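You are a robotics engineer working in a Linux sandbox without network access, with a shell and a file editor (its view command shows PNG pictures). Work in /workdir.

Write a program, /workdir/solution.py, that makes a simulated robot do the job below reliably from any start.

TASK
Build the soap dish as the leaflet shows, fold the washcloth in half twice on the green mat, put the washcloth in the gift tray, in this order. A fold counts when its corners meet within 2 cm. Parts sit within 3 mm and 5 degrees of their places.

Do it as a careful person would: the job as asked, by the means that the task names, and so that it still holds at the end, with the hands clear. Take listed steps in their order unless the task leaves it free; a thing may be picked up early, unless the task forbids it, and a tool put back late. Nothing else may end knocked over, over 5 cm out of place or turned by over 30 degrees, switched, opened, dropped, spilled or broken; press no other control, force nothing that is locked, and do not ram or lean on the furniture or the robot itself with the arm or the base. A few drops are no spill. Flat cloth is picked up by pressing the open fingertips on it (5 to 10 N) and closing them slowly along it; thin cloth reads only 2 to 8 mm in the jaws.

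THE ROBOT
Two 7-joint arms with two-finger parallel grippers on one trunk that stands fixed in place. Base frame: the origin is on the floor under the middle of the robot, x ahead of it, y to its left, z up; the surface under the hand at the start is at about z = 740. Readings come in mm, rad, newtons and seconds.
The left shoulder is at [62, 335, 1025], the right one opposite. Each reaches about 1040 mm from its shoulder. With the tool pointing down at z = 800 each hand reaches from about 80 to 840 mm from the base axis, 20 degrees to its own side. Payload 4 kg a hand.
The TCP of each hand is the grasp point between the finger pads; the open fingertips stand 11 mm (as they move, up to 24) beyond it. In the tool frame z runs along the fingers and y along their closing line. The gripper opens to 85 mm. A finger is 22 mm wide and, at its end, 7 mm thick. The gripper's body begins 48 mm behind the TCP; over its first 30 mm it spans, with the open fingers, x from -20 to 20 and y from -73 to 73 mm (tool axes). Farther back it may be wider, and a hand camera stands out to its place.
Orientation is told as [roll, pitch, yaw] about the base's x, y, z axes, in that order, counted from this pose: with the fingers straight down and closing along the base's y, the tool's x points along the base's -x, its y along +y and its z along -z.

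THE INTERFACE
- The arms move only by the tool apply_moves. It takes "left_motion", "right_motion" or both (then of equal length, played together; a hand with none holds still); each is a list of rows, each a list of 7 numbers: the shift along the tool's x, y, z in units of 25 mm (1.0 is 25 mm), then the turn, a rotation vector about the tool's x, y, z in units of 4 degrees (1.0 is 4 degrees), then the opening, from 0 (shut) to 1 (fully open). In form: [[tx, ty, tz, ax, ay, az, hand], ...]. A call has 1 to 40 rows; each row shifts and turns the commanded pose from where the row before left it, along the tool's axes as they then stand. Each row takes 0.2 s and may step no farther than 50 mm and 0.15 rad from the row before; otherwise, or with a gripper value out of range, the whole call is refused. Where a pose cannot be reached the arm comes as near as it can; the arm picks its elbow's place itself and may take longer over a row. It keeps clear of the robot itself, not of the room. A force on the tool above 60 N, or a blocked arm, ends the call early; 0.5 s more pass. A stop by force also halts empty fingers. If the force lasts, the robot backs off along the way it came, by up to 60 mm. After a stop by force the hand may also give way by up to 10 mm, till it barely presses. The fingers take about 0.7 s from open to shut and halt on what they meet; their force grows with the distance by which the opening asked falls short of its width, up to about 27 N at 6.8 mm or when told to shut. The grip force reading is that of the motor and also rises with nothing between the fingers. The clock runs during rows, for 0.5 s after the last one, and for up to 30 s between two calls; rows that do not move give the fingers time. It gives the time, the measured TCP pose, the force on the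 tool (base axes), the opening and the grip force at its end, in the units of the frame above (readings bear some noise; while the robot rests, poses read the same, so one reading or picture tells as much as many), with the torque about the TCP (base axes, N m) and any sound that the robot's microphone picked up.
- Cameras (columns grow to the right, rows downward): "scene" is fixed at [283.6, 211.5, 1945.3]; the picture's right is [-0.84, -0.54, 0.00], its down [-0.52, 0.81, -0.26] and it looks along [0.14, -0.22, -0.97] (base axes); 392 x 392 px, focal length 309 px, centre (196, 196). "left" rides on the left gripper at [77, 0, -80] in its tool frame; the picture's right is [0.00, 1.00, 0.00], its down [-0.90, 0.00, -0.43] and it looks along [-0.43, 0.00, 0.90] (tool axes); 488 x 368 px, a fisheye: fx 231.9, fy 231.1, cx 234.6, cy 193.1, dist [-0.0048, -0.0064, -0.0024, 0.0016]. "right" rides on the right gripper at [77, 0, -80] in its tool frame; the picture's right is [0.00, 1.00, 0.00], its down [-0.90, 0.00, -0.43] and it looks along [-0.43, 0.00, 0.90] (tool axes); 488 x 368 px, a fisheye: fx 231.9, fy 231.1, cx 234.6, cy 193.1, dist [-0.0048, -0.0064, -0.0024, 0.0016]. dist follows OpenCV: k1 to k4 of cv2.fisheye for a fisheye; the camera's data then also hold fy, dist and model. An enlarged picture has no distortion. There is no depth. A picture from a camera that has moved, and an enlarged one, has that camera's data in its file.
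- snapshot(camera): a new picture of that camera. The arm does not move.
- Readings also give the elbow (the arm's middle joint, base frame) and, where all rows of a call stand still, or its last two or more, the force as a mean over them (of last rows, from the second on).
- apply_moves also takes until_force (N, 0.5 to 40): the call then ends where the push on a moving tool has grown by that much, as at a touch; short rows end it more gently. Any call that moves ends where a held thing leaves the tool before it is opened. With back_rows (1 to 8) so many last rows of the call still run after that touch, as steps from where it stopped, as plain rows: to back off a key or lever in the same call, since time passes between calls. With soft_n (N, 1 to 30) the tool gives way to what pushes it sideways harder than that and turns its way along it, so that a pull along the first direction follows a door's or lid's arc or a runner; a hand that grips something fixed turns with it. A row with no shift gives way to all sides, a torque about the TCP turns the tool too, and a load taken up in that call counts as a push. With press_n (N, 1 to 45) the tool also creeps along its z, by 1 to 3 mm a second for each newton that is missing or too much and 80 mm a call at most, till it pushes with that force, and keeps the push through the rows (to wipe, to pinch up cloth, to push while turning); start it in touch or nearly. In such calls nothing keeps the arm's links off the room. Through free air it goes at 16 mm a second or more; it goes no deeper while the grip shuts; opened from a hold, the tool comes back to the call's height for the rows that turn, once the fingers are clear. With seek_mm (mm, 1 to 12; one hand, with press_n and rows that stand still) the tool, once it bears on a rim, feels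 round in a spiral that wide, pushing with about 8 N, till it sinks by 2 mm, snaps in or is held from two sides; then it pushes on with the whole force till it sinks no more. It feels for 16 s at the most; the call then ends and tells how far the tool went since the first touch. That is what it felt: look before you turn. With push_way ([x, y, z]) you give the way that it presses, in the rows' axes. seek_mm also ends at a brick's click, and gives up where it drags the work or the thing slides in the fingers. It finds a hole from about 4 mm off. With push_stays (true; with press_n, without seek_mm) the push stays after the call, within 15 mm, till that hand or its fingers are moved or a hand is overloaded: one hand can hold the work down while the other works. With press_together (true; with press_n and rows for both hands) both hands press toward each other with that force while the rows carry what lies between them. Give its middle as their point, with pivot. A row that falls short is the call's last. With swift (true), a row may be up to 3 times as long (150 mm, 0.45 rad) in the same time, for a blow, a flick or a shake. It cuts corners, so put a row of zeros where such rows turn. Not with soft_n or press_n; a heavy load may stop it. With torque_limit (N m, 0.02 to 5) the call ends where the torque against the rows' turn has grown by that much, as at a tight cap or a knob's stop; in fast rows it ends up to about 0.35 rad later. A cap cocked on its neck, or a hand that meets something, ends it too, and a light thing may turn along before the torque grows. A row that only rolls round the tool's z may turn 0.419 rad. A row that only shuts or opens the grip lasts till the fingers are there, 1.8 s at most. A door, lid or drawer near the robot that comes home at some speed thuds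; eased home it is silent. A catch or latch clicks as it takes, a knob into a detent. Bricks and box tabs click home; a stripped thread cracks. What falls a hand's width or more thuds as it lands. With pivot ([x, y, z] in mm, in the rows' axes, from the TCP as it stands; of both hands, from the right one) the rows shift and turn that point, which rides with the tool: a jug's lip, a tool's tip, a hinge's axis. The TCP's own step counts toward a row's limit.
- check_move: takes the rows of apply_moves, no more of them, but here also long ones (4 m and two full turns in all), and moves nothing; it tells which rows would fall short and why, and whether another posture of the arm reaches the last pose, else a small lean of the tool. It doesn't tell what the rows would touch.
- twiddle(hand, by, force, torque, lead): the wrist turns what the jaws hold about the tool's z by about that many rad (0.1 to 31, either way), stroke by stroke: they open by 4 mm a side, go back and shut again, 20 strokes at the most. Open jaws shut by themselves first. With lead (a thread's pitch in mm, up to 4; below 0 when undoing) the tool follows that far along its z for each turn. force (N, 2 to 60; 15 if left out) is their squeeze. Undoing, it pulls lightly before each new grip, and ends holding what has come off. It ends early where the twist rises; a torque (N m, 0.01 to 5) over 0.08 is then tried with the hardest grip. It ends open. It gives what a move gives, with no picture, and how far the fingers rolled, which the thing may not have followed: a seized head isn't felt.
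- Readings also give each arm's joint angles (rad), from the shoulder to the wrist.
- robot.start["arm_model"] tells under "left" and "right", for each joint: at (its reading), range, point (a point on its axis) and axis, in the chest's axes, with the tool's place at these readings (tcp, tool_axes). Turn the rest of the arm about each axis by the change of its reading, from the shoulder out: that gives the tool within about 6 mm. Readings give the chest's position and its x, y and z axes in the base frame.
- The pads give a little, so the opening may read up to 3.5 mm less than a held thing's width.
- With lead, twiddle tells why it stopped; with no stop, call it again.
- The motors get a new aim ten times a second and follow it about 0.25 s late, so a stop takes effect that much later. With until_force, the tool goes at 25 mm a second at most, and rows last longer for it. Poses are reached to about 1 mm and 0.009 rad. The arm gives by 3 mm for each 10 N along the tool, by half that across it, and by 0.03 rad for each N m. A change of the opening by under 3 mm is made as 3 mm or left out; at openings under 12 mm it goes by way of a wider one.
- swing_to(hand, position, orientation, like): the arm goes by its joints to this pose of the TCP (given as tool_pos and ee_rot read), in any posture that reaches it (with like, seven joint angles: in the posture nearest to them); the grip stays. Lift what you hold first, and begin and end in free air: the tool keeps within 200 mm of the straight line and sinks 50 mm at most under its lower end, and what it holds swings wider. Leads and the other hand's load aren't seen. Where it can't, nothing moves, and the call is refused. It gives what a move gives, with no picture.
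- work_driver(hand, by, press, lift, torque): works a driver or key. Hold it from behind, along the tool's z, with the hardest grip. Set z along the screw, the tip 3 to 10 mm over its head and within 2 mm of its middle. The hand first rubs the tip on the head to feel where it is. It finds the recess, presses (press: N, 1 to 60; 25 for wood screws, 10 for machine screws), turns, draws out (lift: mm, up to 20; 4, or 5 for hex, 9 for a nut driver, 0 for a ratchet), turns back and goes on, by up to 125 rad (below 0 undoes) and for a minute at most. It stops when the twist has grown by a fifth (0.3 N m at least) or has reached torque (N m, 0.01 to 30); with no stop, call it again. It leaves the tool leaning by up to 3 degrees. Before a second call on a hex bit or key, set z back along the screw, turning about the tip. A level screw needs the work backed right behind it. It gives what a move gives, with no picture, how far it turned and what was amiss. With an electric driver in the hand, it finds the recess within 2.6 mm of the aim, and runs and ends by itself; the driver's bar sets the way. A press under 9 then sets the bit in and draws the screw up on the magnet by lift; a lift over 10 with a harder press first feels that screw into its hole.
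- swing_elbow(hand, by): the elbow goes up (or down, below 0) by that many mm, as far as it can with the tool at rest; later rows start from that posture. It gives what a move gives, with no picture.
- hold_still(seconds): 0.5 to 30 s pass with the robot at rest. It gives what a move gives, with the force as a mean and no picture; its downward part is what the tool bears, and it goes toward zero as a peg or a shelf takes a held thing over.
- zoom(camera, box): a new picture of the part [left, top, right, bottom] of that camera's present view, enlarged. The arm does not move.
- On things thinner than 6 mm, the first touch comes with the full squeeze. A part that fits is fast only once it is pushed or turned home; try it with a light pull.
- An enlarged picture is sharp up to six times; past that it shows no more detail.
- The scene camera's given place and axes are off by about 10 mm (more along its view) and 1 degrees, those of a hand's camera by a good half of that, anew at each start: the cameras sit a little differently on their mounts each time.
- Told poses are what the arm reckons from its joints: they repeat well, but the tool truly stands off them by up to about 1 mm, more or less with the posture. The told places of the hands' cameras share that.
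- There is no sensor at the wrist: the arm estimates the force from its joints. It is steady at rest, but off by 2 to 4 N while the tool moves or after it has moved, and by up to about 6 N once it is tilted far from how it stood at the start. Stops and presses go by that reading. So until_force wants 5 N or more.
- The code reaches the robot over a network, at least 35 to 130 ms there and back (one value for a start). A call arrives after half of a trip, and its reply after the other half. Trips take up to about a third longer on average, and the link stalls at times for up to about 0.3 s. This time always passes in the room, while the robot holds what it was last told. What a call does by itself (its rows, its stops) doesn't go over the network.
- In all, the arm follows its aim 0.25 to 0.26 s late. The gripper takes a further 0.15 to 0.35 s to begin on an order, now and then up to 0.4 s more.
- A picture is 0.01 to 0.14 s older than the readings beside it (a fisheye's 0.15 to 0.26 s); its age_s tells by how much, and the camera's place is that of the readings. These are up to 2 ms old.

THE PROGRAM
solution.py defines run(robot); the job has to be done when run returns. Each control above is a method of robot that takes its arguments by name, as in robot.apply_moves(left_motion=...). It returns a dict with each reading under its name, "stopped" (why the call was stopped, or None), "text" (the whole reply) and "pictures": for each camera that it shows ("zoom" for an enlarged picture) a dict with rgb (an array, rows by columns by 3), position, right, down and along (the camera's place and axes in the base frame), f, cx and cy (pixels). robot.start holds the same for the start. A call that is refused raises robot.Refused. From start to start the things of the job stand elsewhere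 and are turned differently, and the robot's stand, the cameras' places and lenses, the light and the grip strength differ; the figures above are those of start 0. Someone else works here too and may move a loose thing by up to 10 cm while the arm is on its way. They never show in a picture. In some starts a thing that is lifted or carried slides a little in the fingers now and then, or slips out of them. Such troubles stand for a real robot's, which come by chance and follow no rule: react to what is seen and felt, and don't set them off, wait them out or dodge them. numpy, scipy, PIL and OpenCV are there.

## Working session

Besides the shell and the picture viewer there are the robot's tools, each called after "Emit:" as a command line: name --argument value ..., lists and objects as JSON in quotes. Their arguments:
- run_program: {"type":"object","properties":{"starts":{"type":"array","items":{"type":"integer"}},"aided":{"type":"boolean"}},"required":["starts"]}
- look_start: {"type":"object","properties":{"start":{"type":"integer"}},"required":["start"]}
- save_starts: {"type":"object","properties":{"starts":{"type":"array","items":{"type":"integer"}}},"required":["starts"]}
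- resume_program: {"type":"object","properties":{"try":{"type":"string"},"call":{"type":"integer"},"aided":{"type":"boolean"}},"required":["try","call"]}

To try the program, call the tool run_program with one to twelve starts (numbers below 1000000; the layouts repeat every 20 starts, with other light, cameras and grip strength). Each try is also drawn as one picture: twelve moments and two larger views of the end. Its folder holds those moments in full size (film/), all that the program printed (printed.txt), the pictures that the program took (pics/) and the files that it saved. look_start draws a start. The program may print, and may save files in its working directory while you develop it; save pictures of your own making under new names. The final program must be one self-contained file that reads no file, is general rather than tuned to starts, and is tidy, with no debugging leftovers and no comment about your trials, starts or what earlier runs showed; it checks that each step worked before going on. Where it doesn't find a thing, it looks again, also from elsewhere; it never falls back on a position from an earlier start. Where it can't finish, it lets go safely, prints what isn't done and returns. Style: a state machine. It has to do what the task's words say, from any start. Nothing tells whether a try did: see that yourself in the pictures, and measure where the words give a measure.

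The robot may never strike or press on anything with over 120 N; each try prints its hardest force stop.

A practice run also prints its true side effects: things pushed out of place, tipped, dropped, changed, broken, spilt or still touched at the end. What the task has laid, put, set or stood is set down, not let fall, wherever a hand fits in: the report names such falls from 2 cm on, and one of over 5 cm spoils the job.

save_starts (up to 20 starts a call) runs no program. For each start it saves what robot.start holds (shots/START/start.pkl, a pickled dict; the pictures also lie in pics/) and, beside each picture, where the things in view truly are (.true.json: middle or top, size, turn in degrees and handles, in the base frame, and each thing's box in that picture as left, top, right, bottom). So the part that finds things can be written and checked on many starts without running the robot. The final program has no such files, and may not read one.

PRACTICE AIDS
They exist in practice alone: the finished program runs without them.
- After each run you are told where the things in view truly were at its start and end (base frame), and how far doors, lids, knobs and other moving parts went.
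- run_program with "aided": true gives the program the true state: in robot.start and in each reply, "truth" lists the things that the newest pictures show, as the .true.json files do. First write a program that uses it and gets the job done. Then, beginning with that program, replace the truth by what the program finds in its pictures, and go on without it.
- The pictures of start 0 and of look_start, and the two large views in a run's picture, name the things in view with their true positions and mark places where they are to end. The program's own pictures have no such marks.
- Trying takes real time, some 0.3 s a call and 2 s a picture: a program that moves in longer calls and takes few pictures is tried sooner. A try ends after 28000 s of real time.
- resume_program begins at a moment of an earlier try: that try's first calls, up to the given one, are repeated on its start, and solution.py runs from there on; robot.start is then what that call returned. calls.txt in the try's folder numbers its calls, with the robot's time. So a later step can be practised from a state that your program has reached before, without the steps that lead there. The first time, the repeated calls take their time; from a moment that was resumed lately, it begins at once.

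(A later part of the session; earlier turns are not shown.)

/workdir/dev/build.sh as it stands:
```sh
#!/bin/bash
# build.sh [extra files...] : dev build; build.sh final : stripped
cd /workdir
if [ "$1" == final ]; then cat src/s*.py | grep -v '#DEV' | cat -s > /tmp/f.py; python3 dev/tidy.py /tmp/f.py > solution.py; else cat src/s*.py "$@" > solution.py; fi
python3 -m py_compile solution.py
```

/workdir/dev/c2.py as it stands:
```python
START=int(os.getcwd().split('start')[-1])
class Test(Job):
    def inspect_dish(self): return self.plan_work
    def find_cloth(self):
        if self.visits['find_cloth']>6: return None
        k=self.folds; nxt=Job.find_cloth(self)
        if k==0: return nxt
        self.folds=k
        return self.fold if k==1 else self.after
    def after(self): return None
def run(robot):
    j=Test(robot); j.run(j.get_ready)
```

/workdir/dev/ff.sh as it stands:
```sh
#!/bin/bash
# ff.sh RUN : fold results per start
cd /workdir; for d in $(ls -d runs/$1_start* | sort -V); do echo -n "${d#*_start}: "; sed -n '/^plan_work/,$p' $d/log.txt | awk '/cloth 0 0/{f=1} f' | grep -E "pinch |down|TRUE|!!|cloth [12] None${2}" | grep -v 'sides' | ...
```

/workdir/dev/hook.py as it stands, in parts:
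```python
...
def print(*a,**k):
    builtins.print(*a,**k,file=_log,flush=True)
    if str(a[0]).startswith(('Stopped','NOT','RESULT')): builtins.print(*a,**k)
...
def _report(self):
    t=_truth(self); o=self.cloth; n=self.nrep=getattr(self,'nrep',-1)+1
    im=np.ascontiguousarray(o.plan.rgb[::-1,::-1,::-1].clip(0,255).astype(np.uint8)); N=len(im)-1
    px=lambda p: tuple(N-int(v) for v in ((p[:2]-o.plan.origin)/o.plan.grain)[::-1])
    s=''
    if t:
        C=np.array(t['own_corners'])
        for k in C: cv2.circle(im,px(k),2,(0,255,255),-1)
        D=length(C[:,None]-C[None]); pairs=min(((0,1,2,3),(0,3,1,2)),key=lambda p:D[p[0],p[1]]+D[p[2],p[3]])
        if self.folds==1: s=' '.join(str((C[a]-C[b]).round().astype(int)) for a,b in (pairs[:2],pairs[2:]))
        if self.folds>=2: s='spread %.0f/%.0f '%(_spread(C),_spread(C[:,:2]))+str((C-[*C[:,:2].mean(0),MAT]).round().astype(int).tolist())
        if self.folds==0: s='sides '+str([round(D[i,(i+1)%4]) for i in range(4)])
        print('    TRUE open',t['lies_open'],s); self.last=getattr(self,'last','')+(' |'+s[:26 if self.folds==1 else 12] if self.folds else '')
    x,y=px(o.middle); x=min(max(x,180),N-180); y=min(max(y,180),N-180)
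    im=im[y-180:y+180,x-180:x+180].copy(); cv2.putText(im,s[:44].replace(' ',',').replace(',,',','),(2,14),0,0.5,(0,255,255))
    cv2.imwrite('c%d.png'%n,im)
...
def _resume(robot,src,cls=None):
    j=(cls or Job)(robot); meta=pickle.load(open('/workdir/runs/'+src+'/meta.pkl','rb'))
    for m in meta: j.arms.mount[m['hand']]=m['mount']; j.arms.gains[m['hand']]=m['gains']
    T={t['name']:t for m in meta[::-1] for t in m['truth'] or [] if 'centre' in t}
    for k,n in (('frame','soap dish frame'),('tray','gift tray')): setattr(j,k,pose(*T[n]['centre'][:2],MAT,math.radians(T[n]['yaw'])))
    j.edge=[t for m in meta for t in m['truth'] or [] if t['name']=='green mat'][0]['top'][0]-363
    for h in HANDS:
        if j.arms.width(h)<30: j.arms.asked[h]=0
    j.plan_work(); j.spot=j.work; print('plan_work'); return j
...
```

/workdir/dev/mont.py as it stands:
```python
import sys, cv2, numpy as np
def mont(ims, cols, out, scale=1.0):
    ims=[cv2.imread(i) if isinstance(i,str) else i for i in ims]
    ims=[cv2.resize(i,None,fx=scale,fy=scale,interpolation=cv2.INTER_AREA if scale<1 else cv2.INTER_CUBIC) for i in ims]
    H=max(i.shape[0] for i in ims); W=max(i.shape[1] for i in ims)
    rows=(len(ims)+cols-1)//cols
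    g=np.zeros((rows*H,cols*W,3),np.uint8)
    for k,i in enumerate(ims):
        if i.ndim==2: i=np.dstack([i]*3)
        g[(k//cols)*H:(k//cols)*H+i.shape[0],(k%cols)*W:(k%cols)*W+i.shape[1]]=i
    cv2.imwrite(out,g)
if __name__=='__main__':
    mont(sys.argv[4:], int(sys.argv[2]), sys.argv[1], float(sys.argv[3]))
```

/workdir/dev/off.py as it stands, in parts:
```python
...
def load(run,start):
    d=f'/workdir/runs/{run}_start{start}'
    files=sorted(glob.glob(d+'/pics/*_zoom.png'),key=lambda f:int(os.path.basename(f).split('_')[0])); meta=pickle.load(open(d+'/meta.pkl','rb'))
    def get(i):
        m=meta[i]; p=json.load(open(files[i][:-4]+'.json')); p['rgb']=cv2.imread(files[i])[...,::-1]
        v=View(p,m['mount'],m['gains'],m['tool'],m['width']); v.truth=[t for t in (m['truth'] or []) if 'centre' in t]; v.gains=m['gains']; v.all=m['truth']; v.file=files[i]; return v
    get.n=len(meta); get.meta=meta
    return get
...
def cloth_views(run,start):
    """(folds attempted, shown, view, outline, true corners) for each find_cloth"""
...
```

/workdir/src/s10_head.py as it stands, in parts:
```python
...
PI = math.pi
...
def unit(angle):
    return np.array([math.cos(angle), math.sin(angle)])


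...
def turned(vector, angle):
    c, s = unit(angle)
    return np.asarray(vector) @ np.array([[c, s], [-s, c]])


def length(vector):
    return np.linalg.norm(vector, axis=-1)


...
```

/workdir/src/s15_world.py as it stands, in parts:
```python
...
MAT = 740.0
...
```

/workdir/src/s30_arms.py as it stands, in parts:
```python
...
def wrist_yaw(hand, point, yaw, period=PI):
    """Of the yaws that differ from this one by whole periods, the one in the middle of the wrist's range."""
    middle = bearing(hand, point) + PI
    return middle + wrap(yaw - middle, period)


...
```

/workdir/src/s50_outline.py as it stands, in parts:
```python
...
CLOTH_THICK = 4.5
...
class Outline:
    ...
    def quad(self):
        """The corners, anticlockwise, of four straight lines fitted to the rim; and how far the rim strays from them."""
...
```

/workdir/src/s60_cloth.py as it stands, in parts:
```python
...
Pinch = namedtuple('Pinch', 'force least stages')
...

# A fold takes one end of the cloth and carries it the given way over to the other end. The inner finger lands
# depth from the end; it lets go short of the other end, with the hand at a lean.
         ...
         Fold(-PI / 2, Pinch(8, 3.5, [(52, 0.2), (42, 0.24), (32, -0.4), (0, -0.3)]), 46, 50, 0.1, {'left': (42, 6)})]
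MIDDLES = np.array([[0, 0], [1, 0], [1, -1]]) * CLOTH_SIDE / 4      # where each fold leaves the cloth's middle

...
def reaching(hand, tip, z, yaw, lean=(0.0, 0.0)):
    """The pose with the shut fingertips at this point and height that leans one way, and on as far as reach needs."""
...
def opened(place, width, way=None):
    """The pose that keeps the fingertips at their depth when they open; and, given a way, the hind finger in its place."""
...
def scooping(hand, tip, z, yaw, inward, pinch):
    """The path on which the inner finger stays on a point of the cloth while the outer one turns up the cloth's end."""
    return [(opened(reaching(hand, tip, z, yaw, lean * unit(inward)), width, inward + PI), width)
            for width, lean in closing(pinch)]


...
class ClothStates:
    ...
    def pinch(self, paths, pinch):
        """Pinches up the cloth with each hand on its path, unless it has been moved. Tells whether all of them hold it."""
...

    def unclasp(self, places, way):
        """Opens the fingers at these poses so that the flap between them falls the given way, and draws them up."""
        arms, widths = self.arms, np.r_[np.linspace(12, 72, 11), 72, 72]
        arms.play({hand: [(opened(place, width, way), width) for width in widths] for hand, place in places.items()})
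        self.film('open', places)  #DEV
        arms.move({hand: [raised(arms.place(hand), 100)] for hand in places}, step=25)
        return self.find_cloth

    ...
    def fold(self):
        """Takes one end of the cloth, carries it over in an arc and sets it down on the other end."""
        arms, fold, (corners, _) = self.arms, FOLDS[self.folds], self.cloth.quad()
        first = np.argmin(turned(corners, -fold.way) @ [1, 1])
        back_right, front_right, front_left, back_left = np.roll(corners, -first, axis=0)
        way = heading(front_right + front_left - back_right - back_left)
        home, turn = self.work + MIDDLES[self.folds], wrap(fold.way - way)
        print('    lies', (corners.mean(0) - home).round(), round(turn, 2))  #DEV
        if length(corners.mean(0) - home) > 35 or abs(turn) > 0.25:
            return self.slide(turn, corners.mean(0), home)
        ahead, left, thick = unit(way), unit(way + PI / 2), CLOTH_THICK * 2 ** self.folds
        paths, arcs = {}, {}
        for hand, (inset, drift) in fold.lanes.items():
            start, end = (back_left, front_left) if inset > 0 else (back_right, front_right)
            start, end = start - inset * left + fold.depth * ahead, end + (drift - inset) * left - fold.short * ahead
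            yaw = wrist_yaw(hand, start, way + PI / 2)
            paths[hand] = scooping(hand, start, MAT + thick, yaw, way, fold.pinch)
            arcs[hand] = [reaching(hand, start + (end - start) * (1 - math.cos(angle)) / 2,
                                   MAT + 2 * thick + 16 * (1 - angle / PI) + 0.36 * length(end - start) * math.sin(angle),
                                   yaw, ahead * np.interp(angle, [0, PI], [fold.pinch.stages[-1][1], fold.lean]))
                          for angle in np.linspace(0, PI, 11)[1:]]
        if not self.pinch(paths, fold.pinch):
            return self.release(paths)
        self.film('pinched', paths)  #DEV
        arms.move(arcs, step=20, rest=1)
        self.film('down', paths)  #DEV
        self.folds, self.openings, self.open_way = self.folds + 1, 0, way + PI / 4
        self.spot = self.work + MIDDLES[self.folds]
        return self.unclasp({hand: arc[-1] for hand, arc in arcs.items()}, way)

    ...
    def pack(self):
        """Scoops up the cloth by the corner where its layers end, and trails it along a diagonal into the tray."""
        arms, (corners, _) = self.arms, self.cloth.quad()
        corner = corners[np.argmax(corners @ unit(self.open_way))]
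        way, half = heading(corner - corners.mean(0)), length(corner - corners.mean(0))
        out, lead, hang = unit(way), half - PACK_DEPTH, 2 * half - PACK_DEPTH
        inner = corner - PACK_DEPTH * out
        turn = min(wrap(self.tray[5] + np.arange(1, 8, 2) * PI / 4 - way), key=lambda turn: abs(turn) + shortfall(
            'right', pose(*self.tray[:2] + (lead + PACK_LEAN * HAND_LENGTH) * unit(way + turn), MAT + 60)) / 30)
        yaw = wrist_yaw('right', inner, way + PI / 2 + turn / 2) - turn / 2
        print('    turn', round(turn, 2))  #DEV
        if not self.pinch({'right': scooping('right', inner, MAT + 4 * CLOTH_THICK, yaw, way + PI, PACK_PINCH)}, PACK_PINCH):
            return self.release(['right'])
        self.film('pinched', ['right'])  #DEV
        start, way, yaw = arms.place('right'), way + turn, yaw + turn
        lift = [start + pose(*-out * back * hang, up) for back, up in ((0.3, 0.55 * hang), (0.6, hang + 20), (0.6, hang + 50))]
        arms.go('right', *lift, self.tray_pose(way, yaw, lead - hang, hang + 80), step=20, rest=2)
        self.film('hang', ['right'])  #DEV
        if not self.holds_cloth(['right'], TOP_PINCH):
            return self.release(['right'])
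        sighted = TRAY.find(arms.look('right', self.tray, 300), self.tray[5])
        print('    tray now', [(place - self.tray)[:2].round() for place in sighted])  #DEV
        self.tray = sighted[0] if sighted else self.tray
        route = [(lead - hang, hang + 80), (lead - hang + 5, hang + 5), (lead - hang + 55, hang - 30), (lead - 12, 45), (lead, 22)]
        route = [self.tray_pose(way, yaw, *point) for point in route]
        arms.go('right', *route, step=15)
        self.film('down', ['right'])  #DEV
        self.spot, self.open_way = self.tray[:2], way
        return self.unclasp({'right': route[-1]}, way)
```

Emit:
run_program --starts '[10,11,12,13,14,15,16,17,18,19,20,21]' --aided true

```text
start 10: the program ran to its end; ended at 141 s after 66 calls; force stops 0; side effects: none; picture: runs/040_start10/film.png
truly, at the start (base frame, mm): soap dish frame middle [537.0, -375.0, 748.0], turned -96.0 degrees; wooden slat middle [673.0, -272.0, 754.0], turned -175.0 degrees; wooden slat middle [676.0, -309.0, 754.0], turned -175.0 degrees; wooden slat middle [680.0, -347.0, 754.0], turned -175.0 degrees; wooden slat middle [683.0, -385.0, 754.0], turned -175.0 degrees; wooden slat middle [686.0, -423.0, 754.0], turned -175.0 degrees; wooden slat middle [689.0, -461.0, 754.0], turned -175.0 degrees; violet soap bar middle [774.0, -358.0, 757.0], turned -85.0 degrees; washcloth middle [702.0, 209.0, 760.0], its own corners [[723.0, 136.0, 743.0], [650.0, 234.0, 743.0], [668.0, 335.0, 743.0], [809.0, 149.0, 744.0]], 40% lying open; green mat top [834.0, -130.0, 740.0], turned 90.0 degrees; gift tray top [727.0, -362.0, 745.0], turned -85.0 degrees; gift tray middle [727.0, -362.0, 752.0], turned -85.0 degrees
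truly, at the end (base frame, mm): soap dish frame middle [537.0, -375.0, 748.0], turned -96.0 degrees; wooden slat middle [673.0, -272.0, 754.0], turned -175.0 degrees; wooden slat middle [676.0, -309.0, 754.0], turned -175.0 degrees; wooden slat middle [680.0, -347.0, 754.0], turned -175.0 degrees; wooden slat middle [683.0, -385.0, 754.0], turned -175.0 degrees; wooden slat middle [686.0, -423.0, 754.0], turned -175.0 degrees; wooden slat middle [689.0, -461.0, 754.0], turned -175.0 degrees; violet soap bar middle [774.0, -358.0, 757.0], turned -85.0 degrees; washcloth middle [693.0, -46.0, 753.0], its own corners [[747.0, -107.0, 748.0], [758.0, -113.0, 749.0], [757.0, -94.0, 767.0], [759.0, -99.0, 743.0]], 28% lying open; green mat top [834.0, -130.0, 740.0], turned 90.0 degrees; gift tray top [727.0, -362.0, 745.0], turned -85.0 degrees; gift tray middle [727.0, -362.0, 752.0], turned -85.0 degrees

start 11: the program ran to its end; ended at 138 s after 66 calls; force stops 0; side effects: none; picture: runs/040_start11/film.png
truly, at the start (base frame, mm): soap dish frame middle [338.0, -264.0, 748.0], turned -81.0 degrees; wooden slat middle [478.0, -260.0, 754.0], turned -180.0 degrees; wooden slat middle [478.0, -298.0, 754.0], turned -180.0 degrees; wooden slat middle [478.0, -336.0, 754.0], turned -180.0 degrees; wooden slat middle [478.0, -374.0, 754.0], turned -180.0 degrees; wooden slat middle [478.0, -412.0, 754.0], turned -180.0 degrees; wooden slat middle [478.0, -450.0, 754.0], turned -180.0 degrees; violet soap bar middle [571.0, -355.0, 757.0], turned -90.0 degrees; washcloth middle [454.0, 195.0, 759.0], its own corners [[515.0, 155.0, 743.0], [397.0, 172.0, 744.0], [344.0, 257.0, 745.0], [568.0, 237.0, 744.0]], 38% lying open; green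 mat top [634.0, -130.0, 740.0], turned 90.0 degrees; gift tray top [524.0, -355.0, 745.0], turned -90.0 degrees; gift tray middle [524.0, -355.0, 752.0], turned -90.0 degrees; leaflet middle [785.0, -50.0, 873.0], turned -85.0 degrees; wing nut middle [561.0, -700.0, 758.0], turned -180.0 degrees
truly, at the end (base frame, mm): soap dish frame middle [338.0, -264.0, 748.0], turned -81.0 degrees; wooden slat middle [478.0, -260.0, 754.0], turned -180.0 degrees; wooden slat middle [478.0, -298.0, 754.0], turned -180.0 degrees; wooden slat middle [478.0, -336.0, 754.0], turned -180.0 degrees; wooden slat middle [478.0, -374.0, 754.0], turned -180.0 degrees; wooden slat middle [478.0, -412.0, 754.0], turned -180.0 degrees; wooden slat middle [478.0, -450.0, 754.0], turned -180.0 degrees; violet soap bar middle [571.0, -355.0, 757.0], turned -90.0 degrees; washcloth middle [560.0, -43.0, 754.0], its own corners [[630.0, -91.0, 743.0], [633.0, -105.0, 750.0], [635.0, -86.0, 764.0], [618.0, -94.0, 743.0]], 27% lying open; green mat top [634.0, -130.0, 740.0], turned 90.0 degrees; gift tray top [524.0, -355.0, 745.0], turned -90.0 degrees; gift tray middle [524.0, -355.0, 752.0], turned -90.0 degrees; leaflet middle [785.0, -50.0, 873.0], turned -85.0 degrees

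start 12: the program ran to its end; ended at 141 s after 66 calls; force stops 0; side effects: none; picture: runs/040_start12/film.png
truly, at the start (base frame, mm): soap dish frame middle [420.0, -295.0, 748.0], turned -84.0 degrees; wooden slat middle [740.0, -215.0, 754.0], turned 95.0 degrees; wooden slat middle [702.0, -218.0, 754.0], turned 95.0 degrees; wooden slat middle [664.0, -221.0, 754.0], turned 95.0 degrees; wooden slat middle [626.0, -225.0, 754.0], turned 95.0 degrees; wooden slat middle [588.0, -228.0, 754.0], turned 95.0 degrees; wooden slat middle [551.0, -231.0, 754.0], turned 95.0 degrees; violet soap bar middle [653.0, -316.0, 757.0], turned -175.0 degrees; washcloth middle [608.0, 115.0, 761.0], its own corners [[644.0, 52.0, 743.0], [566.0, 126.0, 743.0], [558.0, 240.0, 747.0], [733.0, 107.0, 745.0]], 40% lying open; green mat top [734.0, -180.0, 740.0], turned 90.0 degrees; gift tray top [649.0, -269.0, 745.0], turned -175.0 degrees; gift tray middle [649.0, -269.0, 752.0], turned -175.0 degrees
truly, at the end (base frame, mm): soap dish frame middle [420.0, -295.0, 748.0], turned -84.0 degrees; wooden slat middle [740.0, -215.0, 754.0], turned 95.0 degrees; wooden slat middle [702.0, -218.0, 754.0], turned 95.0 degrees; wooden slat middle [664.0, -221.0, 754.0], turned 95.0 degrees; wooden slat middle [626.0, -225.0, 754.0], turned 95.0 degrees; wooden slat middle [588.0, -228.0, 754.0], turned 95.0 degrees; wooden slat middle [551.0, -231.0, 754.0], turned 95.0 degrees; violet soap bar middle [653.0, -316.0, 757.0], turned -175.0 degrees; washcloth middle [576.0, -43.0, 753.0], its own corners [[628.0, -110.0, 749.0], [641.0, -110.0, 749.0], [641.0, -94.0, 766.0], [638.0, -97.0, 743.0]], 28% lying open; green mat top [734.0, -180.0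, 740.0], turned 90.0 degrees; gift tray top [649.0, -269.0, 745.0], turned -175.0 degrees; gift tray middle [649.0, -269.0, 752.0], turned -175.0 degrees

start 13: the program ran to its end; ended at 133 s after 66 calls; force stops 0; side effects: none; picture: runs/040_start13/film.png
truly, at the start (base frame, mm): soap dish frame middle [374.0, -292.0, 748.0], turned -117.0 degrees; wooden slat middle [528.0, -210.0, 754.0], turned -180.0 degrees; wooden slat middle [528.0, -248.0, 754.0], turned -180.0 degrees; wooden slat middle [528.0, -286.0, 754.0], turned -180.0 degrees; wooden slat middle [528.0, -324.0, 754.0], turned -180.0 degrees; wooden slat middle [528.0, -362.0, 754.0], turned -180.0 degrees; wooden slat middle [528.0, -400.0, 754.0], turned -180.0 degrees; violet soap bar middle [621.0, -305.0, 757.0], turned -90.0 degrees; washcloth middle [547.0, 229.0, 761.0], its own corners [[601.0, 184.0, 743.0], [501.0, 229.0, 743.0], [453.0, 320.0, 750.0], [668.0, 263.0, 745.0]], 39% lying open; green mat top [684.0, -80.0, 740.0], turned 90.0 degrees; gift tray top [574.0, -305.0, 745.0], turned -90.0 degrees; gift tray middle [574.0, -305.0, 752.0], turned -90.0 degrees; wing nut middle [611.0, -650.0, 758.0], turned -180.0 degrees; wing nut middle [611.0, -700.0, 758.0], turned -180.0 degrees; short wall middle [759.0, -650.0, 773.0], turned -180.0 degrees
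truly, at the end (base frame, mm): soap dish frame middle [374.0, -292.0, 748.0], turned -117.0 degrees; wooden slat middle [528.0, -210.0, 754.0], turned -180.0 degrees; wooden slat middle [528.0, -248.0, 754.0], turned -180.0 degrees; wooden slat middle [528.0, -286.0, 754.0], turned -180.0 degrees; wooden slat middle [528.0, -324.0, 754.0], turned -180.0 degrees; wooden slat middle [528.0, -362.0, 754.0], turned -180.0 degrees; wooden slat middle [528.0, -400.0, 754.0], turned -180.0 degrees; violet soap bar middle [621.0, -305.0, 757.0], turned -90.0 degrees; washcloth middle [544.0, -44.0, 753.0], its own corners [[602.0, -105.0, 748.0], [606.0, -116.0, 751.0], [607.0, -97.0, 764.0], [607.0, -98.0, 746.0]], 27% lying open; green mat top [684.0, -80.0, 740.0], turned 90.0 degrees; gift tray top [574.0, -305.0, 745.0], turned -90.0 degrees; gift tray middle [574.0, -305.0, 752.0], turned -90.0 degrees; wing nut middle [611.0, -650.0, 758.0], turned -180.0 degrees

start 14: the program ran to its end; ended at 133 s after 66 calls; force stops 0; side effects: none; picture: runs/040_start14/film.png
truly, at the start (base frame, mm): soap dish frame middle [377.0, -307.0, 748.0], turned 67.0 degrees; wooden slat middle [667.0, -502.0, 754.0], turned 11.0 degrees; wooden slat middle [660.0, -465.0, 754.0], turned 11.0 degrees; wooden slat middle [653.0, -427.0, 754.0], turned 11.0 degrees; wooden slat middle [646.0, -390.0, 754.0], turned 11.0 degrees; wooden slat middle [639.0, -353.0, 754.0], turned 11.0 degrees; wooden slat middle [632.0, -315.0, 754.0], turned 11.0 degrees; violet soap bar middle [558.0, -426.0, 757.0], turned 101.0 degrees; washcloth middle [492.0, 148.0, 760.0], its own corners [[525.0, 85.0, 743.0], [447.0, 159.0, 743.0], [440.0, 275.0, 748.0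], [615.0, 151.0, 745.0]], 41% lying open; green mat top [684.0, -180.0, 740.0], turned 90.0 degrees; gift tray top [604.0, -417.0, 745.0], turned 101.0 degrees; gift tray middle [604.0, -417.0, 752.0], turned 101.0 degrees
truly, at the end (base frame, mm): soap dish frame middle [377.0, -307.0, 748.0], turned 67.0 degrees; wooden slat middle [667.0, -502.0, 754.0], turned 11.0 degrees; wooden slat middle [660.0, -465.0, 754.0], turned 11.0 degrees; wooden slat middle [653.0, -427.0, 754.0], turned 11.0 degrees; wooden slat middle [646.0, -390.0, 754.0], turned 11.0 degrees; wooden slat middle [639.0, -353.0, 754.0], turned 11.0 degrees; wooden slat middle [632.0, -315.0, 754.0], turned 11.0 degrees; violet soap bar middle [558.0, -426.0, 757.0], turned 101.0 degrees; washcloth middle [549.0, -44.0, 752.0], its own corners [[608.0, -107.0, 749.0], [618.0, -103.0, 756.0], [617.0, -88.0, 761.0], [618.0, -97.0, 744.0]], 27% lying open; green mat top [684.0, -180.0, 740.0], turned 90.0 degrees; gift tray top [604.0, -417.0, 745.0], turned 101.0 degrees; gift tray middle [604.0, -417.0, 752.0], turned 101.0 degrees

start 15: the program ran to its end; ended at 136 s after 66 calls; force stops 0; side effects: none; picture: runs/040_start15/film.png
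truly, at the start (base frame, mm): soap dish frame middle [370.0, -263.0, 748.0], turned -112.0 degrees; wooden slat middle [526.0, -215.0, 754.0], turned 178.0 degrees; wooden slat middle [525.0, -253.0, 754.0], turned 178.0 degrees; wooden slat middle [524.0, -291.0, 754.0], turned 178.0 degrees; wooden slat middle [522.0, -329.0, 754.0], turned 178.0 degrees; wooden slat middle [521.0, -367.0, 754.0], turned 178.0 degrees; wooden slat middle [520.0, -405.0, 754.0], turned 178.0 degrees; violet soap bar middle [616.0, -313.0, 757.0], turned -92.0 degrees; washcloth middle [486.0, 221.0, 760.0], its own corners [[506.0, 152.0, 743.0], [423.0, 248.0, 744.0], [451.0, 346.0, 743.0], [595.0, 173.0, 744.0]], 38% lying open; green mat top [684.0, -80.0, 740.0], turned 90.0 degrees; gift tray top [569.0, -312.0, 745.0], turned -92.0 degrees; gift tray middle [569.0, -312.0, 752.0], turned -92.0 degrees
truly, at the end (base frame, mm): soap dish frame middle [370.0, -263.0, 748.0], turned -112.0 degrees; wooden slat middle [526.0, -215.0, 754.0], turned 178.0 degrees; wooden slat middle [525.0, -253.0, 754.0], turned 178.0 degrees; wooden slat middle [524.0, -291.0, 754.0], turned 178.0 degrees; wooden slat middle [522.0, -329.0, 754.0], turned 178.0 degrees; wooden slat middle [521.0, -367.0, 754.0], turned 178.0 degrees; wooden slat middle [520.0, -405.0, 754.0], turned 178.0 degrees; violet soap bar middle [616.0, -313.0, 757.0], turned -92.0 degrees; washcloth middle [550.0, -49.0, 752.0], its own corners [[607.0, -120.0, 747.0], [614.0, -112.0, 756.0], [610.0, -92.0, 764.0], [615.0, -114.0, 744.0]], 28% lying open; green mat top [684.0, -80.0, 740.0], turned 90.0 degrees; gift tray top [569.0, -312.0, 745.0], turned -92.0 degrees; gift tray middle [569.0, -312.0, 752.0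], turned -92.0 degrees; leaflet middle [875.0, 12.0, 873.0], turned -105.0 degrees; wing nut middle [611.0, -650.0, 758.0], turned -180.0 degrees

start 16: the program ran to its end; ended at 138 s after 66 calls; force stops 0; side effects: none; picture: runs/040_start16/film.png
truly, at the start (base frame, mm): soap dish frame middle [487.0, -182.0, 748.0], turned -77.0 degrees; wooden slat middle [629.0, -168.0, 754.0], turned -178.0 degrees; wooden slat middle [630.0, -206.0, 754.0], turned -178.0 degrees; wooden slat middle [632.0, -244.0, 754.0], turned -178.0 degrees; wooden slat middle [633.0, -282.0, 754.0], turned -178.0 degrees; wooden slat middle [634.0, -320.0, 754.0], turned -178.0 degrees; wooden slat middle [636.0, -358.0, 754.0], turned -178.0 degrees; violet soap bar middle [725.0, -259.0, 757.0], turned -88.0 degrees; washcloth middle [637.0, 291.0, 759.0], its own corners [[693.0, 246.0, 743.0], [592.0, 282.0, 743.0], [544.0, 391.0, 748.0], [760.0, 331.0, 745.0]], 43% lying open; green mat top [784.0, -30.0, 740.0], turned 90.0 degrees; gift tray top [678.0, -261.0, 745.0], turned -88.0 degrees; gift tray middle [678.0, -261.0, 752.0], turned -88.0 degrees
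truly, at the end (base frame, mm): soap dish frame middle [487.0, -182.0, 748.0], turned -77.0 degrees; wooden slat middle [629.0, -168.0, 754.0], turned -178.0 degrees; wooden slat middle [630.0, -206.0, 754.0], turned -178.0 degrees; wooden slat middle [632.0, -244.0, 754.0], turned -178.0 degrees; wooden slat middle [633.0, -282.0, 754.0], turned -178.0 degrees; wooden slat middle [634.0, -320.0, 754.0], turned -178.0 degrees; wooden slat middle [636.0, -358.0, 754.0], turned -178.0 degrees; violet soap bar middle [725.0, -259.0, 757.0], turned -88.0 degrees; washcloth middle [639.0, 14.0, 753.0], its own corners [[688.0, -48.0, 749.0], [708.0, -43.0, 749.0], [710.0, -30.0, 764.0], [707.0, -46.0, 744.0]], 28% lying open; green mat top [784.0, -30.0, 740.0], turned 90.0 degrees; gift tray top [678.0, -261.0, 745.0], turned -88.0 degrees; gift tray middle [678.0, -261.0, 752.0], turned -88.0 degrees; leaflet middle [940.0, -92.0, 873.0], turned -99.0 degrees

start 17: the program ran to its end; ended at 143 s after 66 calls; force stops 0; side effects: none; picture: runs/040_start17/film.png
truly, at the start (base frame, mm): soap dish frame middle [482.0, -249.0, 748.0], turned -85.0 degrees; wooden slat middle [645.0, -165.0, 754.0], turned 178.0 degrees; wooden slat middle [644.0, -203.0, 754.0], turned 178.0 degrees; wooden slat middle [642.0, -241.0, 754.0], turned 178.0 degrees; wooden slat middle [640.0, -279.0, 754.0], turned 178.0 degrees; wooden slat middle [639.0, -317.0, 754.0], turned 178.0 degrees; wooden slat middle [637.0, -355.0, 754.0], turned 178.0 degrees; violet soap bar middle [734.0, -263.0, 757.0], turned -92.0 degrees; washcloth middle [647.0, 306.0, 759.0], its own corners [[665.0, 233.0, 743.0], [591.0, 329.0, 743.0], [610.0, 424.0, 744.0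], [752.0, 248.0, 744.0]], 37% lying open; green mat top [784.0, -30.0, 740.0], turned 90.0 degrees; gift tray top [687.0, -262.0, 745.0], turned -92.0 degrees; gift tray middle [687.0, -262.0, 752.0], turned -92.0 degrees
truly, at the end (base frame, mm): soap dish frame middle [482.0, -249.0, 748.0], turned -85.0 degrees; wooden slat middle [645.0, -165.0, 754.0], turned 178.0 degrees; wooden slat middle [644.0, -203.0, 754.0], turned 178.0 degrees; wooden slat middle [642.0, -241.0, 754.0], turned 178.0 degrees; wooden slat middle [640.0, -279.0, 754.0], turned 178.0 degrees; wooden slat middle [639.0, -317.0, 754.0], turned 178.0 degrees; wooden slat middle [637.0, -355.0, 754.0], turned 178.0 degrees; violet soap bar middle [734.0, -263.0, 757.0], turned -92.0 degrees; washcloth middle [632.0, -24.0, 753.0], its own corners [[684.0, -87.0, 745.0], [693.0, -100.0, 751.0], [700.0, -72.0, 758.0], [689.0, -80.0, 743.0]], 28% lying open; green mat top [784.0, -30.0, 740.0], turned 90.0 degrees; gift tray top [687.0, -262.0, 745.0], turned -92.0 degrees; gift tray middle [687.0, -262.0, 752.0], turned -92.0 degrees

start 18: the program ran to its end; ended at 140 s after 66 calls; force stops 0; side effects: none; picture: runs/040_start18/film.png
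truly, at the start (base frame, mm): soap dish frame middle [417.0, -390.0, 748.0], turned -91.0 degrees; wooden slat middle [538.0, -267.0, 754.0], turned -179.0 degrees; wooden slat middle [538.0, -305.0, 754.0], turned -179.0 degrees; wooden slat middle [539.0, -343.0, 754.0], turned -179.0 degrees; wooden slat middle [539.0, -381.0, 754.0], turned -179.0 degrees; wooden slat middle [540.0, -419.0, 754.0], turned -179.0 degrees; wooden slat middle [540.0, -457.0, 754.0], turned -179.0 degrees; violet soap bar middle [632.0, -361.0, 757.0], turned -89.0 degrees; washcloth middle [536.0, 154.0, 760.0], its own corners [[582.0, 102.0, 743.0], [490.0, 160.0, 743.0], [465.0, 269.0, 751.0], [663.0, 158.0, 744.0]], 41% lying open; green mat top [684.0, -130.0, 740.0], turned 90.0 degrees; gift tray top [585.0, -361.0, 745.0], turned -89.0 degrees; gift tray middle [585.0, -361.0, 752.0], turned -89.0 degrees; wing nut middle [611.0, -700.0, 758.0], turned -180.0 degrees; wing nut middle [611.0, -750.0, 758.0], turned -180.0 degrees; short wall middle [759.0, -700.0, 773.0], turned -180.0 degrees; wing nut middle [611.0, -800.0, 758.0], turned -180.0 degrees
truly, at the end (base frame, mm): soap dish frame middle [417.0, -390.0, 748.0], turned -91.0 degrees; wooden slat middle [538.0, -267.0, 754.0], turned -179.0 degrees; wooden slat middle [538.0, -305.0, 754.0], turned -179.0 degrees; wooden slat middle [539.0, -343.0, 754.0], turned -179.0 degrees; wooden slat middle [539.0, -381.0, 754.0], turned -179.0 degrees; wooden slat middle [540.0, -419.0, 754.0], turned -179.0 degrees; wooden slat middle [540.0, -457.0, 754.0], turned -179.0 degrees; violet soap bar middle [632.0, -361.0, 757.0], turned -89.0 degrees; washcloth middle [540.0, -46.0, 753.0], its own corners [[591.0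, -110.0, 748.0], [605.0, -111.0, 748.0], [604.0, -99.0, 764.0], [603.0, -104.0, 743.0]], 27% lying open; green mat top [684.0, -130.0, 740.0], turned 90.0 degrees; gift tray top [585.0, -361.0, 745.0], turned -89.0 degrees; gift tray middle [585.0, -361.0, 752.0], turned -89.0 degrees; leaflet middle [833.0, -90.0, 873.0], turned -87.0 degrees

start 19: the program ran to its end; ended at 140 s after 66 calls; force stops 0; side effects: none; picture: runs/040_start19/film.png
truly, at the start (base frame, mm): soap dish frame middle [478.0, -205.0, 748.0], turned 85.0 degrees; wooden slat middle [644.0, -160.0, 754.0], turned 179.0 degrees; wooden slat middle [643.0, -198.0, 754.0], turned 179.0 degrees; wooden slat middle [643.0, -236.0, 754.0], turned 179.0 degrees; wooden slat middle [642.0, -274.0, 754.0], turned 179.0 degrees; wooden slat middle [641.0, -312.0, 754.0], turned 179.0 degrees; wooden slat middle [641.0, -350.0, 754.0], turned 179.0 degrees; violet soap bar middle [735.0, -256.0, 757.0], turned -91.0 degrees; washcloth middle [668.0, 274.0, 760.0], its own corners [[707.0, 214.0, 743.0], [625.0, 284.0, 743.0], [612.0, 399.0, 751.0], [791.0, 275.0, 745.0]], 40% lying open; green mat top [784.0, -30.0, 740.0], turned 90.0 degrees; gift tray top [688.0, -256.0, 745.0], turned -91.0 degrees; gift tray middle [688.0, -256.0, 752.0], turned -91.0 degrees; wing nut middle [711.0, -600.0, 758.0], turned -180.0 degrees; wing nut middle [711.0, -650.0, 758.0], turned -180.0 degrees
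truly, at the end (base frame, mm): soap dish frame middle [478.0, -205.0, 748.0], turned 85.0 degrees; wooden slat middle [644.0, -160.0, 754.0], turned 179.0 degrees; wooden slat middle [643.0, -198.0, 754.0], turned 179.0 degrees; wooden slat middle [643.0, -236.0, 754.0], turned 179.0 degrees; wooden slat middle [642.0, -274.0, 754.0], turned 179.0 degrees; wooden slat middle [641.0, -312.0, 754.0], turned 179.0 degrees; wooden slat middle [641.0, -350.0, 754.0], turned 179.0 degrees; violet soap bar middle [735.0, -256.0, 757.0], turned -91.0 degrees; washcloth middle [636.0, -24.0, 753.0], its own corners [[696.0, -83.0, 747.0], [704.0, -101.0, 756.0], [695.0, -70.0, 779.0], [697.0, -72.0, 743.0]], 29% lying open; green mat top [784.0, -30.0, 740.0], turned 90.0 degrees; gift tray top [688.0, -256.0, 745.0], turned -91.0 degrees; gift tray middle [688.0, -256.0, 752.0], turned -91.0 degrees

start 20: the program ran to its end; ended at 134 s after 66 calls; force stops 0; side effects: none; picture: runs/040_start20/film.png
truly, at the start (base frame, mm): soap dish frame middle [432.0, -258.0, 748.0], turned -102.0 degrees; wooden slat middle [583.0, -214.0, 754.0], turned -177.0 degrees; wooden slat middle [585.0, -252.0, 754.0], turned -177.0 degrees; wooden slat middle [587.0, -290.0, 754.0], turned -177.0 degrees; wooden slat middle [589.0, -328.0, 754.0], turned -177.0 degrees; wooden slat middle [591.0, -366.0, 754.0], turned -177.0 degrees; wooden slat middle [592.0, -404.0, 754.0], turned -177.0 degrees; violet soap bar middle [681.0, -305.0, 757.0], turned -87.0 degrees; washcloth middle [547.0, 248.0, 758.0], its own corners [[599.0, 202.0, 743.0], [500.0, 245.0, 743.0], [451.0, 346.0, 752.0], [683.0, 275.0, 745.0]], 44% lying open; green mat top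 [734.0, -80.0, 740.0], turned 90.0 degrees; gift tray top [634.0, -307.0, 745.0], turned -87.0 degrees; gift tray middle [634.0, -307.0, 752.0], turned -87.0 degrees
truly, at the end (base frame, mm): soap dish frame middle [432.0, -258.0, 748.0], turned -102.0 degrees; wooden slat middle [583.0, -214.0, 754.0], turned -177.0 degrees; wooden slat middle [585.0, -252.0, 754.0], turned -177.0 degrees; wooden slat middle [587.0, -290.0, 754.0], turned -177.0 degrees; wooden slat middle [589.0, -328.0, 754.0], turned -177.0 degrees; wooden slat middle [591.0, -366.0, 754.0], turned -177.0 degrees; wooden slat middle [592.0, -404.0, 754.0], turned -177.0 degrees; violet soap bar middle [681.0, -305.0, 757.0], turned -87.0 degrees; washcloth middle [592.0, -44.0, 753.0], its own corners [[656.0, -103.0, 747.0], [658.0, -111.0, 753.0], [662.0, -88.0, 764.0], [651.0, -106.0, 743.0]], 28% lying open; green mat top [734.0, -80.0, 740.0], turned 90.0 degrees; gift tray top [634.0, -307.0, 745.0], turned -87.0 degrees; gift tray middle [634.0, -307.0, 752.0], turned -87.0 degrees; leaflet middle [915.0, -109.0, 873.0], turned -92.0 degrees

start 21: the program ran to its end; ended at 139 s after 66 calls; force stops 0; side effects: none; picture: runs/040_start21/film.png
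truly, at the start (base frame, mm): soap dish frame middle [333.0, -227.0, 748.0], turned -94.0 degrees; wooden slat middle [530.0, -197.0, 754.0], turned 168.0 degrees; wooden slat middle [522.0, -235.0, 754.0], turned 168.0 degrees; wooden slat middle [515.0, -272.0, 754.0], turned 168.0 degrees; wooden slat middle [507.0, -309.0, 754.0], turned 168.0 degrees; wooden slat middle [500.0, -346.0, 754.0], turned 168.0 degrees; wooden slat middle [492.0, -384.0, 754.0], turned 168.0 degrees; violet soap bar middle [602.0, -309.0, 757.0], turned -102.0 degrees; washcloth middle [467.0, 223.0, 758.0], its own corners [[523.0, 183.0, 743.0], [420.0, 212.0, 743.0], [359.0, 307.0, 748.0], [596.0, 271.0, 744.0]], 44% lying open; green mat top [634.0, -80.0, 740.0], turned 90.0 degrees; gift tray top [556.0, -300.0, 745.0], turned -102.0 degrees; gift tray middle [556.0, -300.0, 752.0], turned -102.0 degrees; leaflet middle [845.0, -6.0, 873.0], turned -86.0 degrees
truly, at the end (base frame, mm): soap dish frame middle [333.0, -227.0, 748.0], turned -94.0 degrees; wooden slat middle [530.0, -197.0, 754.0], turned 168.0 degrees; wooden slat middle [522.0, -235.0, 754.0], turned 168.0 degrees; wooden slat middle [515.0, -272.0, 754.0], turned 168.0 degrees; wooden slat middle [507.0, -309.0, 754.0], turned 168.0 degrees; wooden slat middle [500.0, -346.0, 754.0], turned 168.0 degrees; wooden slat middle [492.0, -384.0, 754.0], turned 168.0 degrees; violet soap bar middle [602.0, -309.0, 757.0], turned -102.0 degrees; washcloth middle [556.0, -42.0, 752.0], its own corners [[617.0, -112.0, 747.0], [626.0, -102.0, 756.0], [616.0, -85.0, 767.0], [624.0, -99.0, 747.0]], 28% lying open; green mat top [634.0, -80.0, 740.0], turned 90.0 degrees; gift tray top [556.0, -300.0, 745.0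], turned -102.0 degrees; gift tray middle [556.0, -300.0, 752.0], turned -102.0 degrees; leaflet middle [845.0, -6.0, 873.0], turned -86.0 degrees; wing nut middle [561.0, -650.0, 758.0], turned -180.0 degrees
```

```bash
cd /workdir; bash dev/ff.sh 040
```

```text
10:  p[4.5 3.5]| d[4.5 3.1]| [-12 -8 5] [ -7 -11 19]| p[7.7]| d[7.3]| 26/19 [[-8 -4 8] [3 -10 9] [2 9 27] [4 4 3]]|
11:  p[4.0 5.2]| d[4.0 5.2]| [ 9 3 -1] [ -8 -14 21]| p[8.4]| d[7.6]| 28/19 [[1 3 3] [4 -11 10] [6 8 24] [-11 0 3]]|
12:  p[5.3 6.5]| d[5.3 2.7]| [-10 -12 6] [ -5 -16 19]| p[7.2]| d[7.2]| X [135. 132. 132. 144.] 7.1| 27/21 [[-9 -7 9] [4 -7 9] [4 9 26] [1 6 3]]|
13:  p[4.3 4.1]| d[4.3 2.7]| [-5 -7 1] [ -8 -15 21]| p[11.1]| d[10.8]| X [136. 133. 131. 145.] 5.7| 23/19 [[-4 -1 8] [0 -12 11] [2 7 24] [2 6 6]]|
14:  p[4.4 4.4]| d[4.4 4.4]| [-11 -9 6] [ -7 -18 19]| p[10.8]| d[10.8]| 24/21 [[-7 -8 9] [3 -4 16] [2 11 21] [3 2 4]]|
15:  p[4.3 3.3]| d[4.3 3.3]| [-5 -4 5] [ -3 -13 18]| p[9.9]| d[9.2]| 33/28 [[-4 -10 7] [2 -2 16] [-2 18 24] [4 -4 4]]|
16:  p[4.0 2.8]| d[4.0 2.4]| [-20 -2 6] [ -8 -14 20]| p[11.6]| d[11.6]| 32/28 [[-15 -6 9] [5 -1 9] [7 12 24] [4 -4 4]]|
17:  p[4.4 4.0]| d[4.4 4.0]| [-6 -6 2] [ -9 -16 20]| p[8.8]| d[8.4]| X [136. 132. 133. 146.] 8.1| 30/29 [[-8 -2 5] [2 -15 11] [8 13 18] [-2 5 3]]|
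18:  p[4.4 4.0]| d[4.4 4.0]| [-12 -5 5] [ -5 -15 19]| p[7.6]| d[7.2]| 23/17 [[-10 -4 8] [4 -5 8] [3 7 24] [2 2 3]]|
19:  p[4.1 4.3]| d[4.1 4.1]| [ -1 -10 7] [ 4 -18 18]| p[8.0]| d[7.1]| X [136. 139. 136. 151.] 6.6| 40/32 [[-2 -2 7] [6 -20 16] [-3 12 39] [-1 10 3]]|
20:  p[4.9 4.1]| d[4.3 3.5]| [5 6 3] [ -3 -23 19]| p[6.8]| d[6.8]| 30/23 [[-1 -1 7] [1 -9 13] [5 14 24] [-6 -4 3]]|
21:  p[5.3 5.9]| d[5.3 5.9]| [ -7 -13 0] [ 5 -20 18]| p[9.6]| d[8.9]| 34/27 [[-4 -12 7] [5 -2 16] [-5 14 27] [3 0 7]]|
```

```bash
cd /workdir; cat > /tmp/a.py <<'E'
exec(open('/workdir/dev/off.py').read())
ims=[]
for s in range(10,22):
    g=cloth_views('040',s); n=len(g.list)
    v,o,C0=g(n-3); v,o,C1=g(n-2); q1=o.quad()[0]; v,o,C=g(n-1); q,_=o.quad(); q=np.roll(q,-np.argmin(q@[1,1]),axis=0)
    # order: 1 bottom right, 2 top right, 3 top left, 4 bottom left
    idx=[np.argmax(C0[:,:2]@d) for d in ([1,-1],[-1,-1],[-1,1],[1,1])]; C=C[idx]; C1=C1[idx]; C0=C0[idx]
    L=q[2][1]-3-C[:,1]
    print(s,'L',L.round(),'outer loss',round(266-L[0]-L[3]),'inner',round(266-L[1]-L[2]),'widths1',(C1[3]-C1[0])[1],(C1[2]-C1[1])[1],'slid1',(C1-C0)[[0,3],:2].tolist(),'slid2',(C-C1)[:2,:2].tolist())
    im=o.plan.rgb[::-1,::-1,::-1][130:310,130:310]; m=np.median(im[60:120,60:120],axis=(0,1)); ims.append(np.clip((im/m-1)*330+150,0,255).astype(np.uint8))
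cv2.imwrite('v/a.png',cv2.resize(np.vstack([np.hstack(ims[:6]),np.hstack(ims[6:])]),None,fx=1.15,fy=1.15))
E
python3 /tmp/a.py | sed 's/\.0//g'
```

```text
10 L [125. 133. 139. 120.] outer loss 21 inner -6 widths1 264 261 slid1 [[-9, -3], [-3, 0]] slid2 [[5, 2], [5, 2]]
11 L [126. 123. 137. 118.] outer loss 23 inner 7 widths1 266 249 slid1 [[-10, -11], [-5, -1]] slid2 [[0, 1], [3, 1]]
12 L [125. 138. 138. 122.] outer loss 18 inner -11 widths1 264 260 slid1 [[-7, 2], [-4, 3]] slid2 [[-1, 4], [-1, 3]]
13 L [122. 129. 140. 121.] outer loss 23 inner -3 widths1 264 256 slid1 [[-14, -6], [0, 0]] slid2 [[-2, -3], [-2, -3]]
14 L [129. 139. 135. 120.] outer loss 18 inner -7 widths1 265 256 slid1 [[-6, -2], [-11, 3]] slid2 [[-1, 2], [0, 1]]
15 L [134. 140. 132. 112.] outer loss 20 inner -6 widths1 267 258 slid1 [[-1, -4], [-3, 0]] slid2 [[-4, -8], [-7, -10]]
16 L [128. 130. 125. 112.] outer loss 25 inner 10 widths1 266 254 slid1 [[-5, -6], [-1, 1]] slid2 [[-3, -2], [-2, -2]]
17 L [124. 131. 144. 116.] outer loss 25 inner -10 widths1 267 257 slid1 [[-13, -3], [-9, 1]] slid2 [[-2, -3], [-1, -4]]
18 L [129. 135. 136. 124.] outer loss 13 inner -5 widths1 267 257 slid1 [[0, 0], [-3, 2]] slid2 [[-4, 2], [-4, 1]]
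19 L [120. 131. 149. 118.] outer loss 28 inner -14 widths1 267 259 slid1 [[-2, 2], [-12, 6]] slid2 [[0, 2], [0, 1]]
20 L [131. 128. 136. 113.] outer loss 21 inner 1 widths1 267 238 slid1 [[7, 6], [-9, 9]] slid2 [[-5, -6], [-5, -9]]
21 L [129. 142. 132. 115.] outer loss 23 inner -7 widths1 264 257 slid1 [[1, 2], [-11, 7]] slid2 [[-3, -4], [-3, -4]]
```

View /workdir/v/a.png

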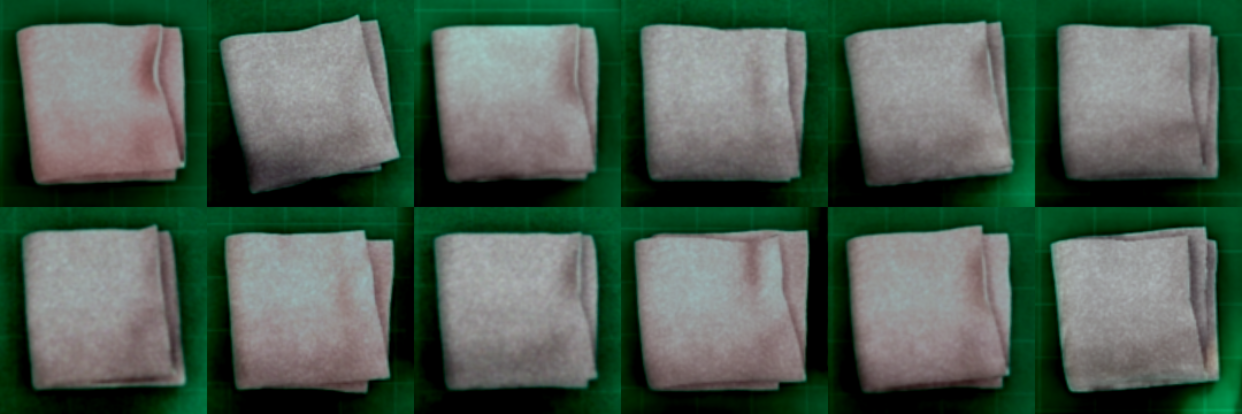

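```bash
cd /workdir; python3 - <<'E'
f='src/s60_cloth.py'
s=open(f).read()
a=s.index('# A fold takes'); b=s.index('MIDDLES =')
s=s[:a]+'''# A fold takes one end of the cloth and carries it the given way over to the other end, where the hand has a lean.
# In its lane, on the left side (1) or the right (-1), a hand scoops at a slant with its inner finger at an inset
# (from the end, from the side); it sets that point down with an offset (ahead, to the left) from its mirror image.
Fold = namedtuple('Fold', 'way pinch lean lanes')
Lane = namedtuple('Lane', 'side inset slant offset')
FOLDS = [Fold(0.0, Pinch(8, 1.8, [(39, 0.1), (0, 0.1)]), 0.1,
              {'left': Lane(1, (36, 17), 0, (0, -12)), 'right': Lane(-1, (36, 17), 0, (3, -9))}),
         Fold(-PI / 2, Pinch(8, 3.5, [(52, 0.2), (0, 0.2)]), 0.2, {'left': Lane(1, (46, 42), 0, (-2, 6))})]
'''+s[b:]
a=s.index('        ahead, left, thick = unit(way)'); b=s.index("        if not self.pinch(paths, fold.pinch)")
s=s[:a]+'''        thick, paths, arcs, falls = CLOTH_THICK * 2 ** self.folds, {}, {}, {}
        for hand, (side, inset, slant, offset) in fold.lanes.items():
            start, end = (back_left, front_left) if side > 0 else (back_right, front_right)
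            start = start + turned(np.multiply(inset, [1, -side]), way)
            end = end + turned(np.multiply(inset, [-1, -side]) + offset, way)
            yaw, falls[hand] = wrist_yaw(hand, start, way + PI / 2), way + side * slant
            paths[hand] = scooping(hand, start, MAT + thick, yaw - side * slant, way - side * slant, fold.pinch)
            arcs[hand] = []
            for angle in np.linspace(0, PI, 11)[1:]:
                share, turn = (1 - math.cos(angle)) / 2, -side * slant * math.cos(angle)
                height = 2 * thick + 16 * (1 - angle / PI) + 0.36 * length(end - start) * math.sin(angle)
                lean = (1 - share) * fold.pinch.stages[-1][1] + share * fold.lean
                arcs[hand].append(reaching(hand, start + share * (end - start), MAT + height, yaw + turn, lean * unit(way + turn)))
'''+s[b:]
s=s.replace("return self.unclasp({hand: arc[-1] for hand, arc in arcs.items()}, way)","return self.unclasp({hand: arc[-1] for hand, arc in arcs.items()}, falls)")
s=s.replace("return self.unclasp({'right': route[-1]}, way)","return self.unclasp({'right': route[-1]}, {'right': way})")
s=s.replace("def unclasp(self, places, way):","def unclasp(self, places, ways):").replace("[(opened(place, width, way), width) for width in widths] for hand, place","[(opened(place, width, ways[hand]), width) for width in widths] for hand, place")
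open(f,'w').write(s)
E
cat > dev/v.py <<'E'
def _f1(op,inset,sl,lean=0.1): return Fold(0.0, Pinch(8, 1.5, [(op, lean), (0, lean)]), 0.1, {'left': Lane(1, inset, sl, (0, -12)), 'right': Lane(-1, inset, sl, (0, -9))})
def _f2(op,inset,sl,lean=0.2): return Fold(-PI/2, Pinch(8, 3.0, [(op, lean), (0, lean)]), 0.2, {'left': Lane(1, inset, sl, (-2, 4))})
F1=[_f1(39,(36,17),0),_f1(44,(25,25),PI/4),_f1(54,(32,32),PI/4)]
F2=[_f2(52,(46,25),0),_f2(58,(33,33),PI/4),_f2(68,(44,36),PI/4,0.17),_f2(60,(44,34),0.45)]
FOLDS[:]=F1[START%3],F2[START%4]
E
bash dev/build.sh dev/hook.py dev/c2.py dev/v.py
cat > dev/fs.py <<'E'
"""fs.py RUN : per start fold statistics from truth"""
import sys,glob,pickle,re,numpy as np
for d in sorted(glob.glob(f'/workdir/runs/{sys.argv[1]}_start*'),key=lambda d:int(d.split('start')[-1])):
    meta=pickle.load(open(d+'/meta.pkl','rb')); seq=[]; w=[]
    for l in open(d+'/log.txt'):
        if '[view' in l: last=int(l.split()[1][:-1])
        if l.startswith('    down') or l.startswith('    hang '): w.append(l.split('[')[1].strip(']\n').replace(', ','/'))
        if l.startswith('    cloth '):
            t=[t for t in meta[last]['truth'] if t['name']=='washcloth'][0]; seq.append((int(l.split()[1]),l.split()[2],np.array(t['own_corners']),w[-1] if w else ''))
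    out=d.split('start')[-1]+':'; f=lambda v:','.join(str(int(round(x))) for x in v)
    for k,sh,C,wd in seq:
        if k==0:
            if sh=='0': idx=[np.argmax(C[:,:2]@d) for d in ([1,-1],[-1,-1],[-1,1],[1,1])]; C0=C[idx]
            continue
        C=C[idx]; sp=np.linalg.norm(C[:,None,:2]-C[None,:,:2],axis=-1).max()
        if k==1: out+=f' F1 w{wd} R {f(C[1]-C[0])} L {f(C[2]-C[3])} slid {f((C-C0)[0,:2])} {f((C-C0)[3,:2])}'
        else: out+=f' | w{wd} 21 {f((C[1]-C[0])[:2])} 41 {f(C[3]-C[0])} 34 {f((C[2]-C[3])[:2])} tot {-(C[1]-C[0]+C[2]-C[3])[1]:.0f} S{sp:.0f}'
        if sh=='None': out+=' X'
    print(out)
E
python3 dev/fs.py 030
```

```text
Traceback (most recent call last):
  File "/workdir/dev/fs.py", line 15, in <module>
    C=C[idx]; sp=np.linalg.norm(C[:,None,:2]-C[None,:,:2],axis=-1).max()
        ^^^
NameError: name 'idx' is not defined. Did you mean: 'id'?
```

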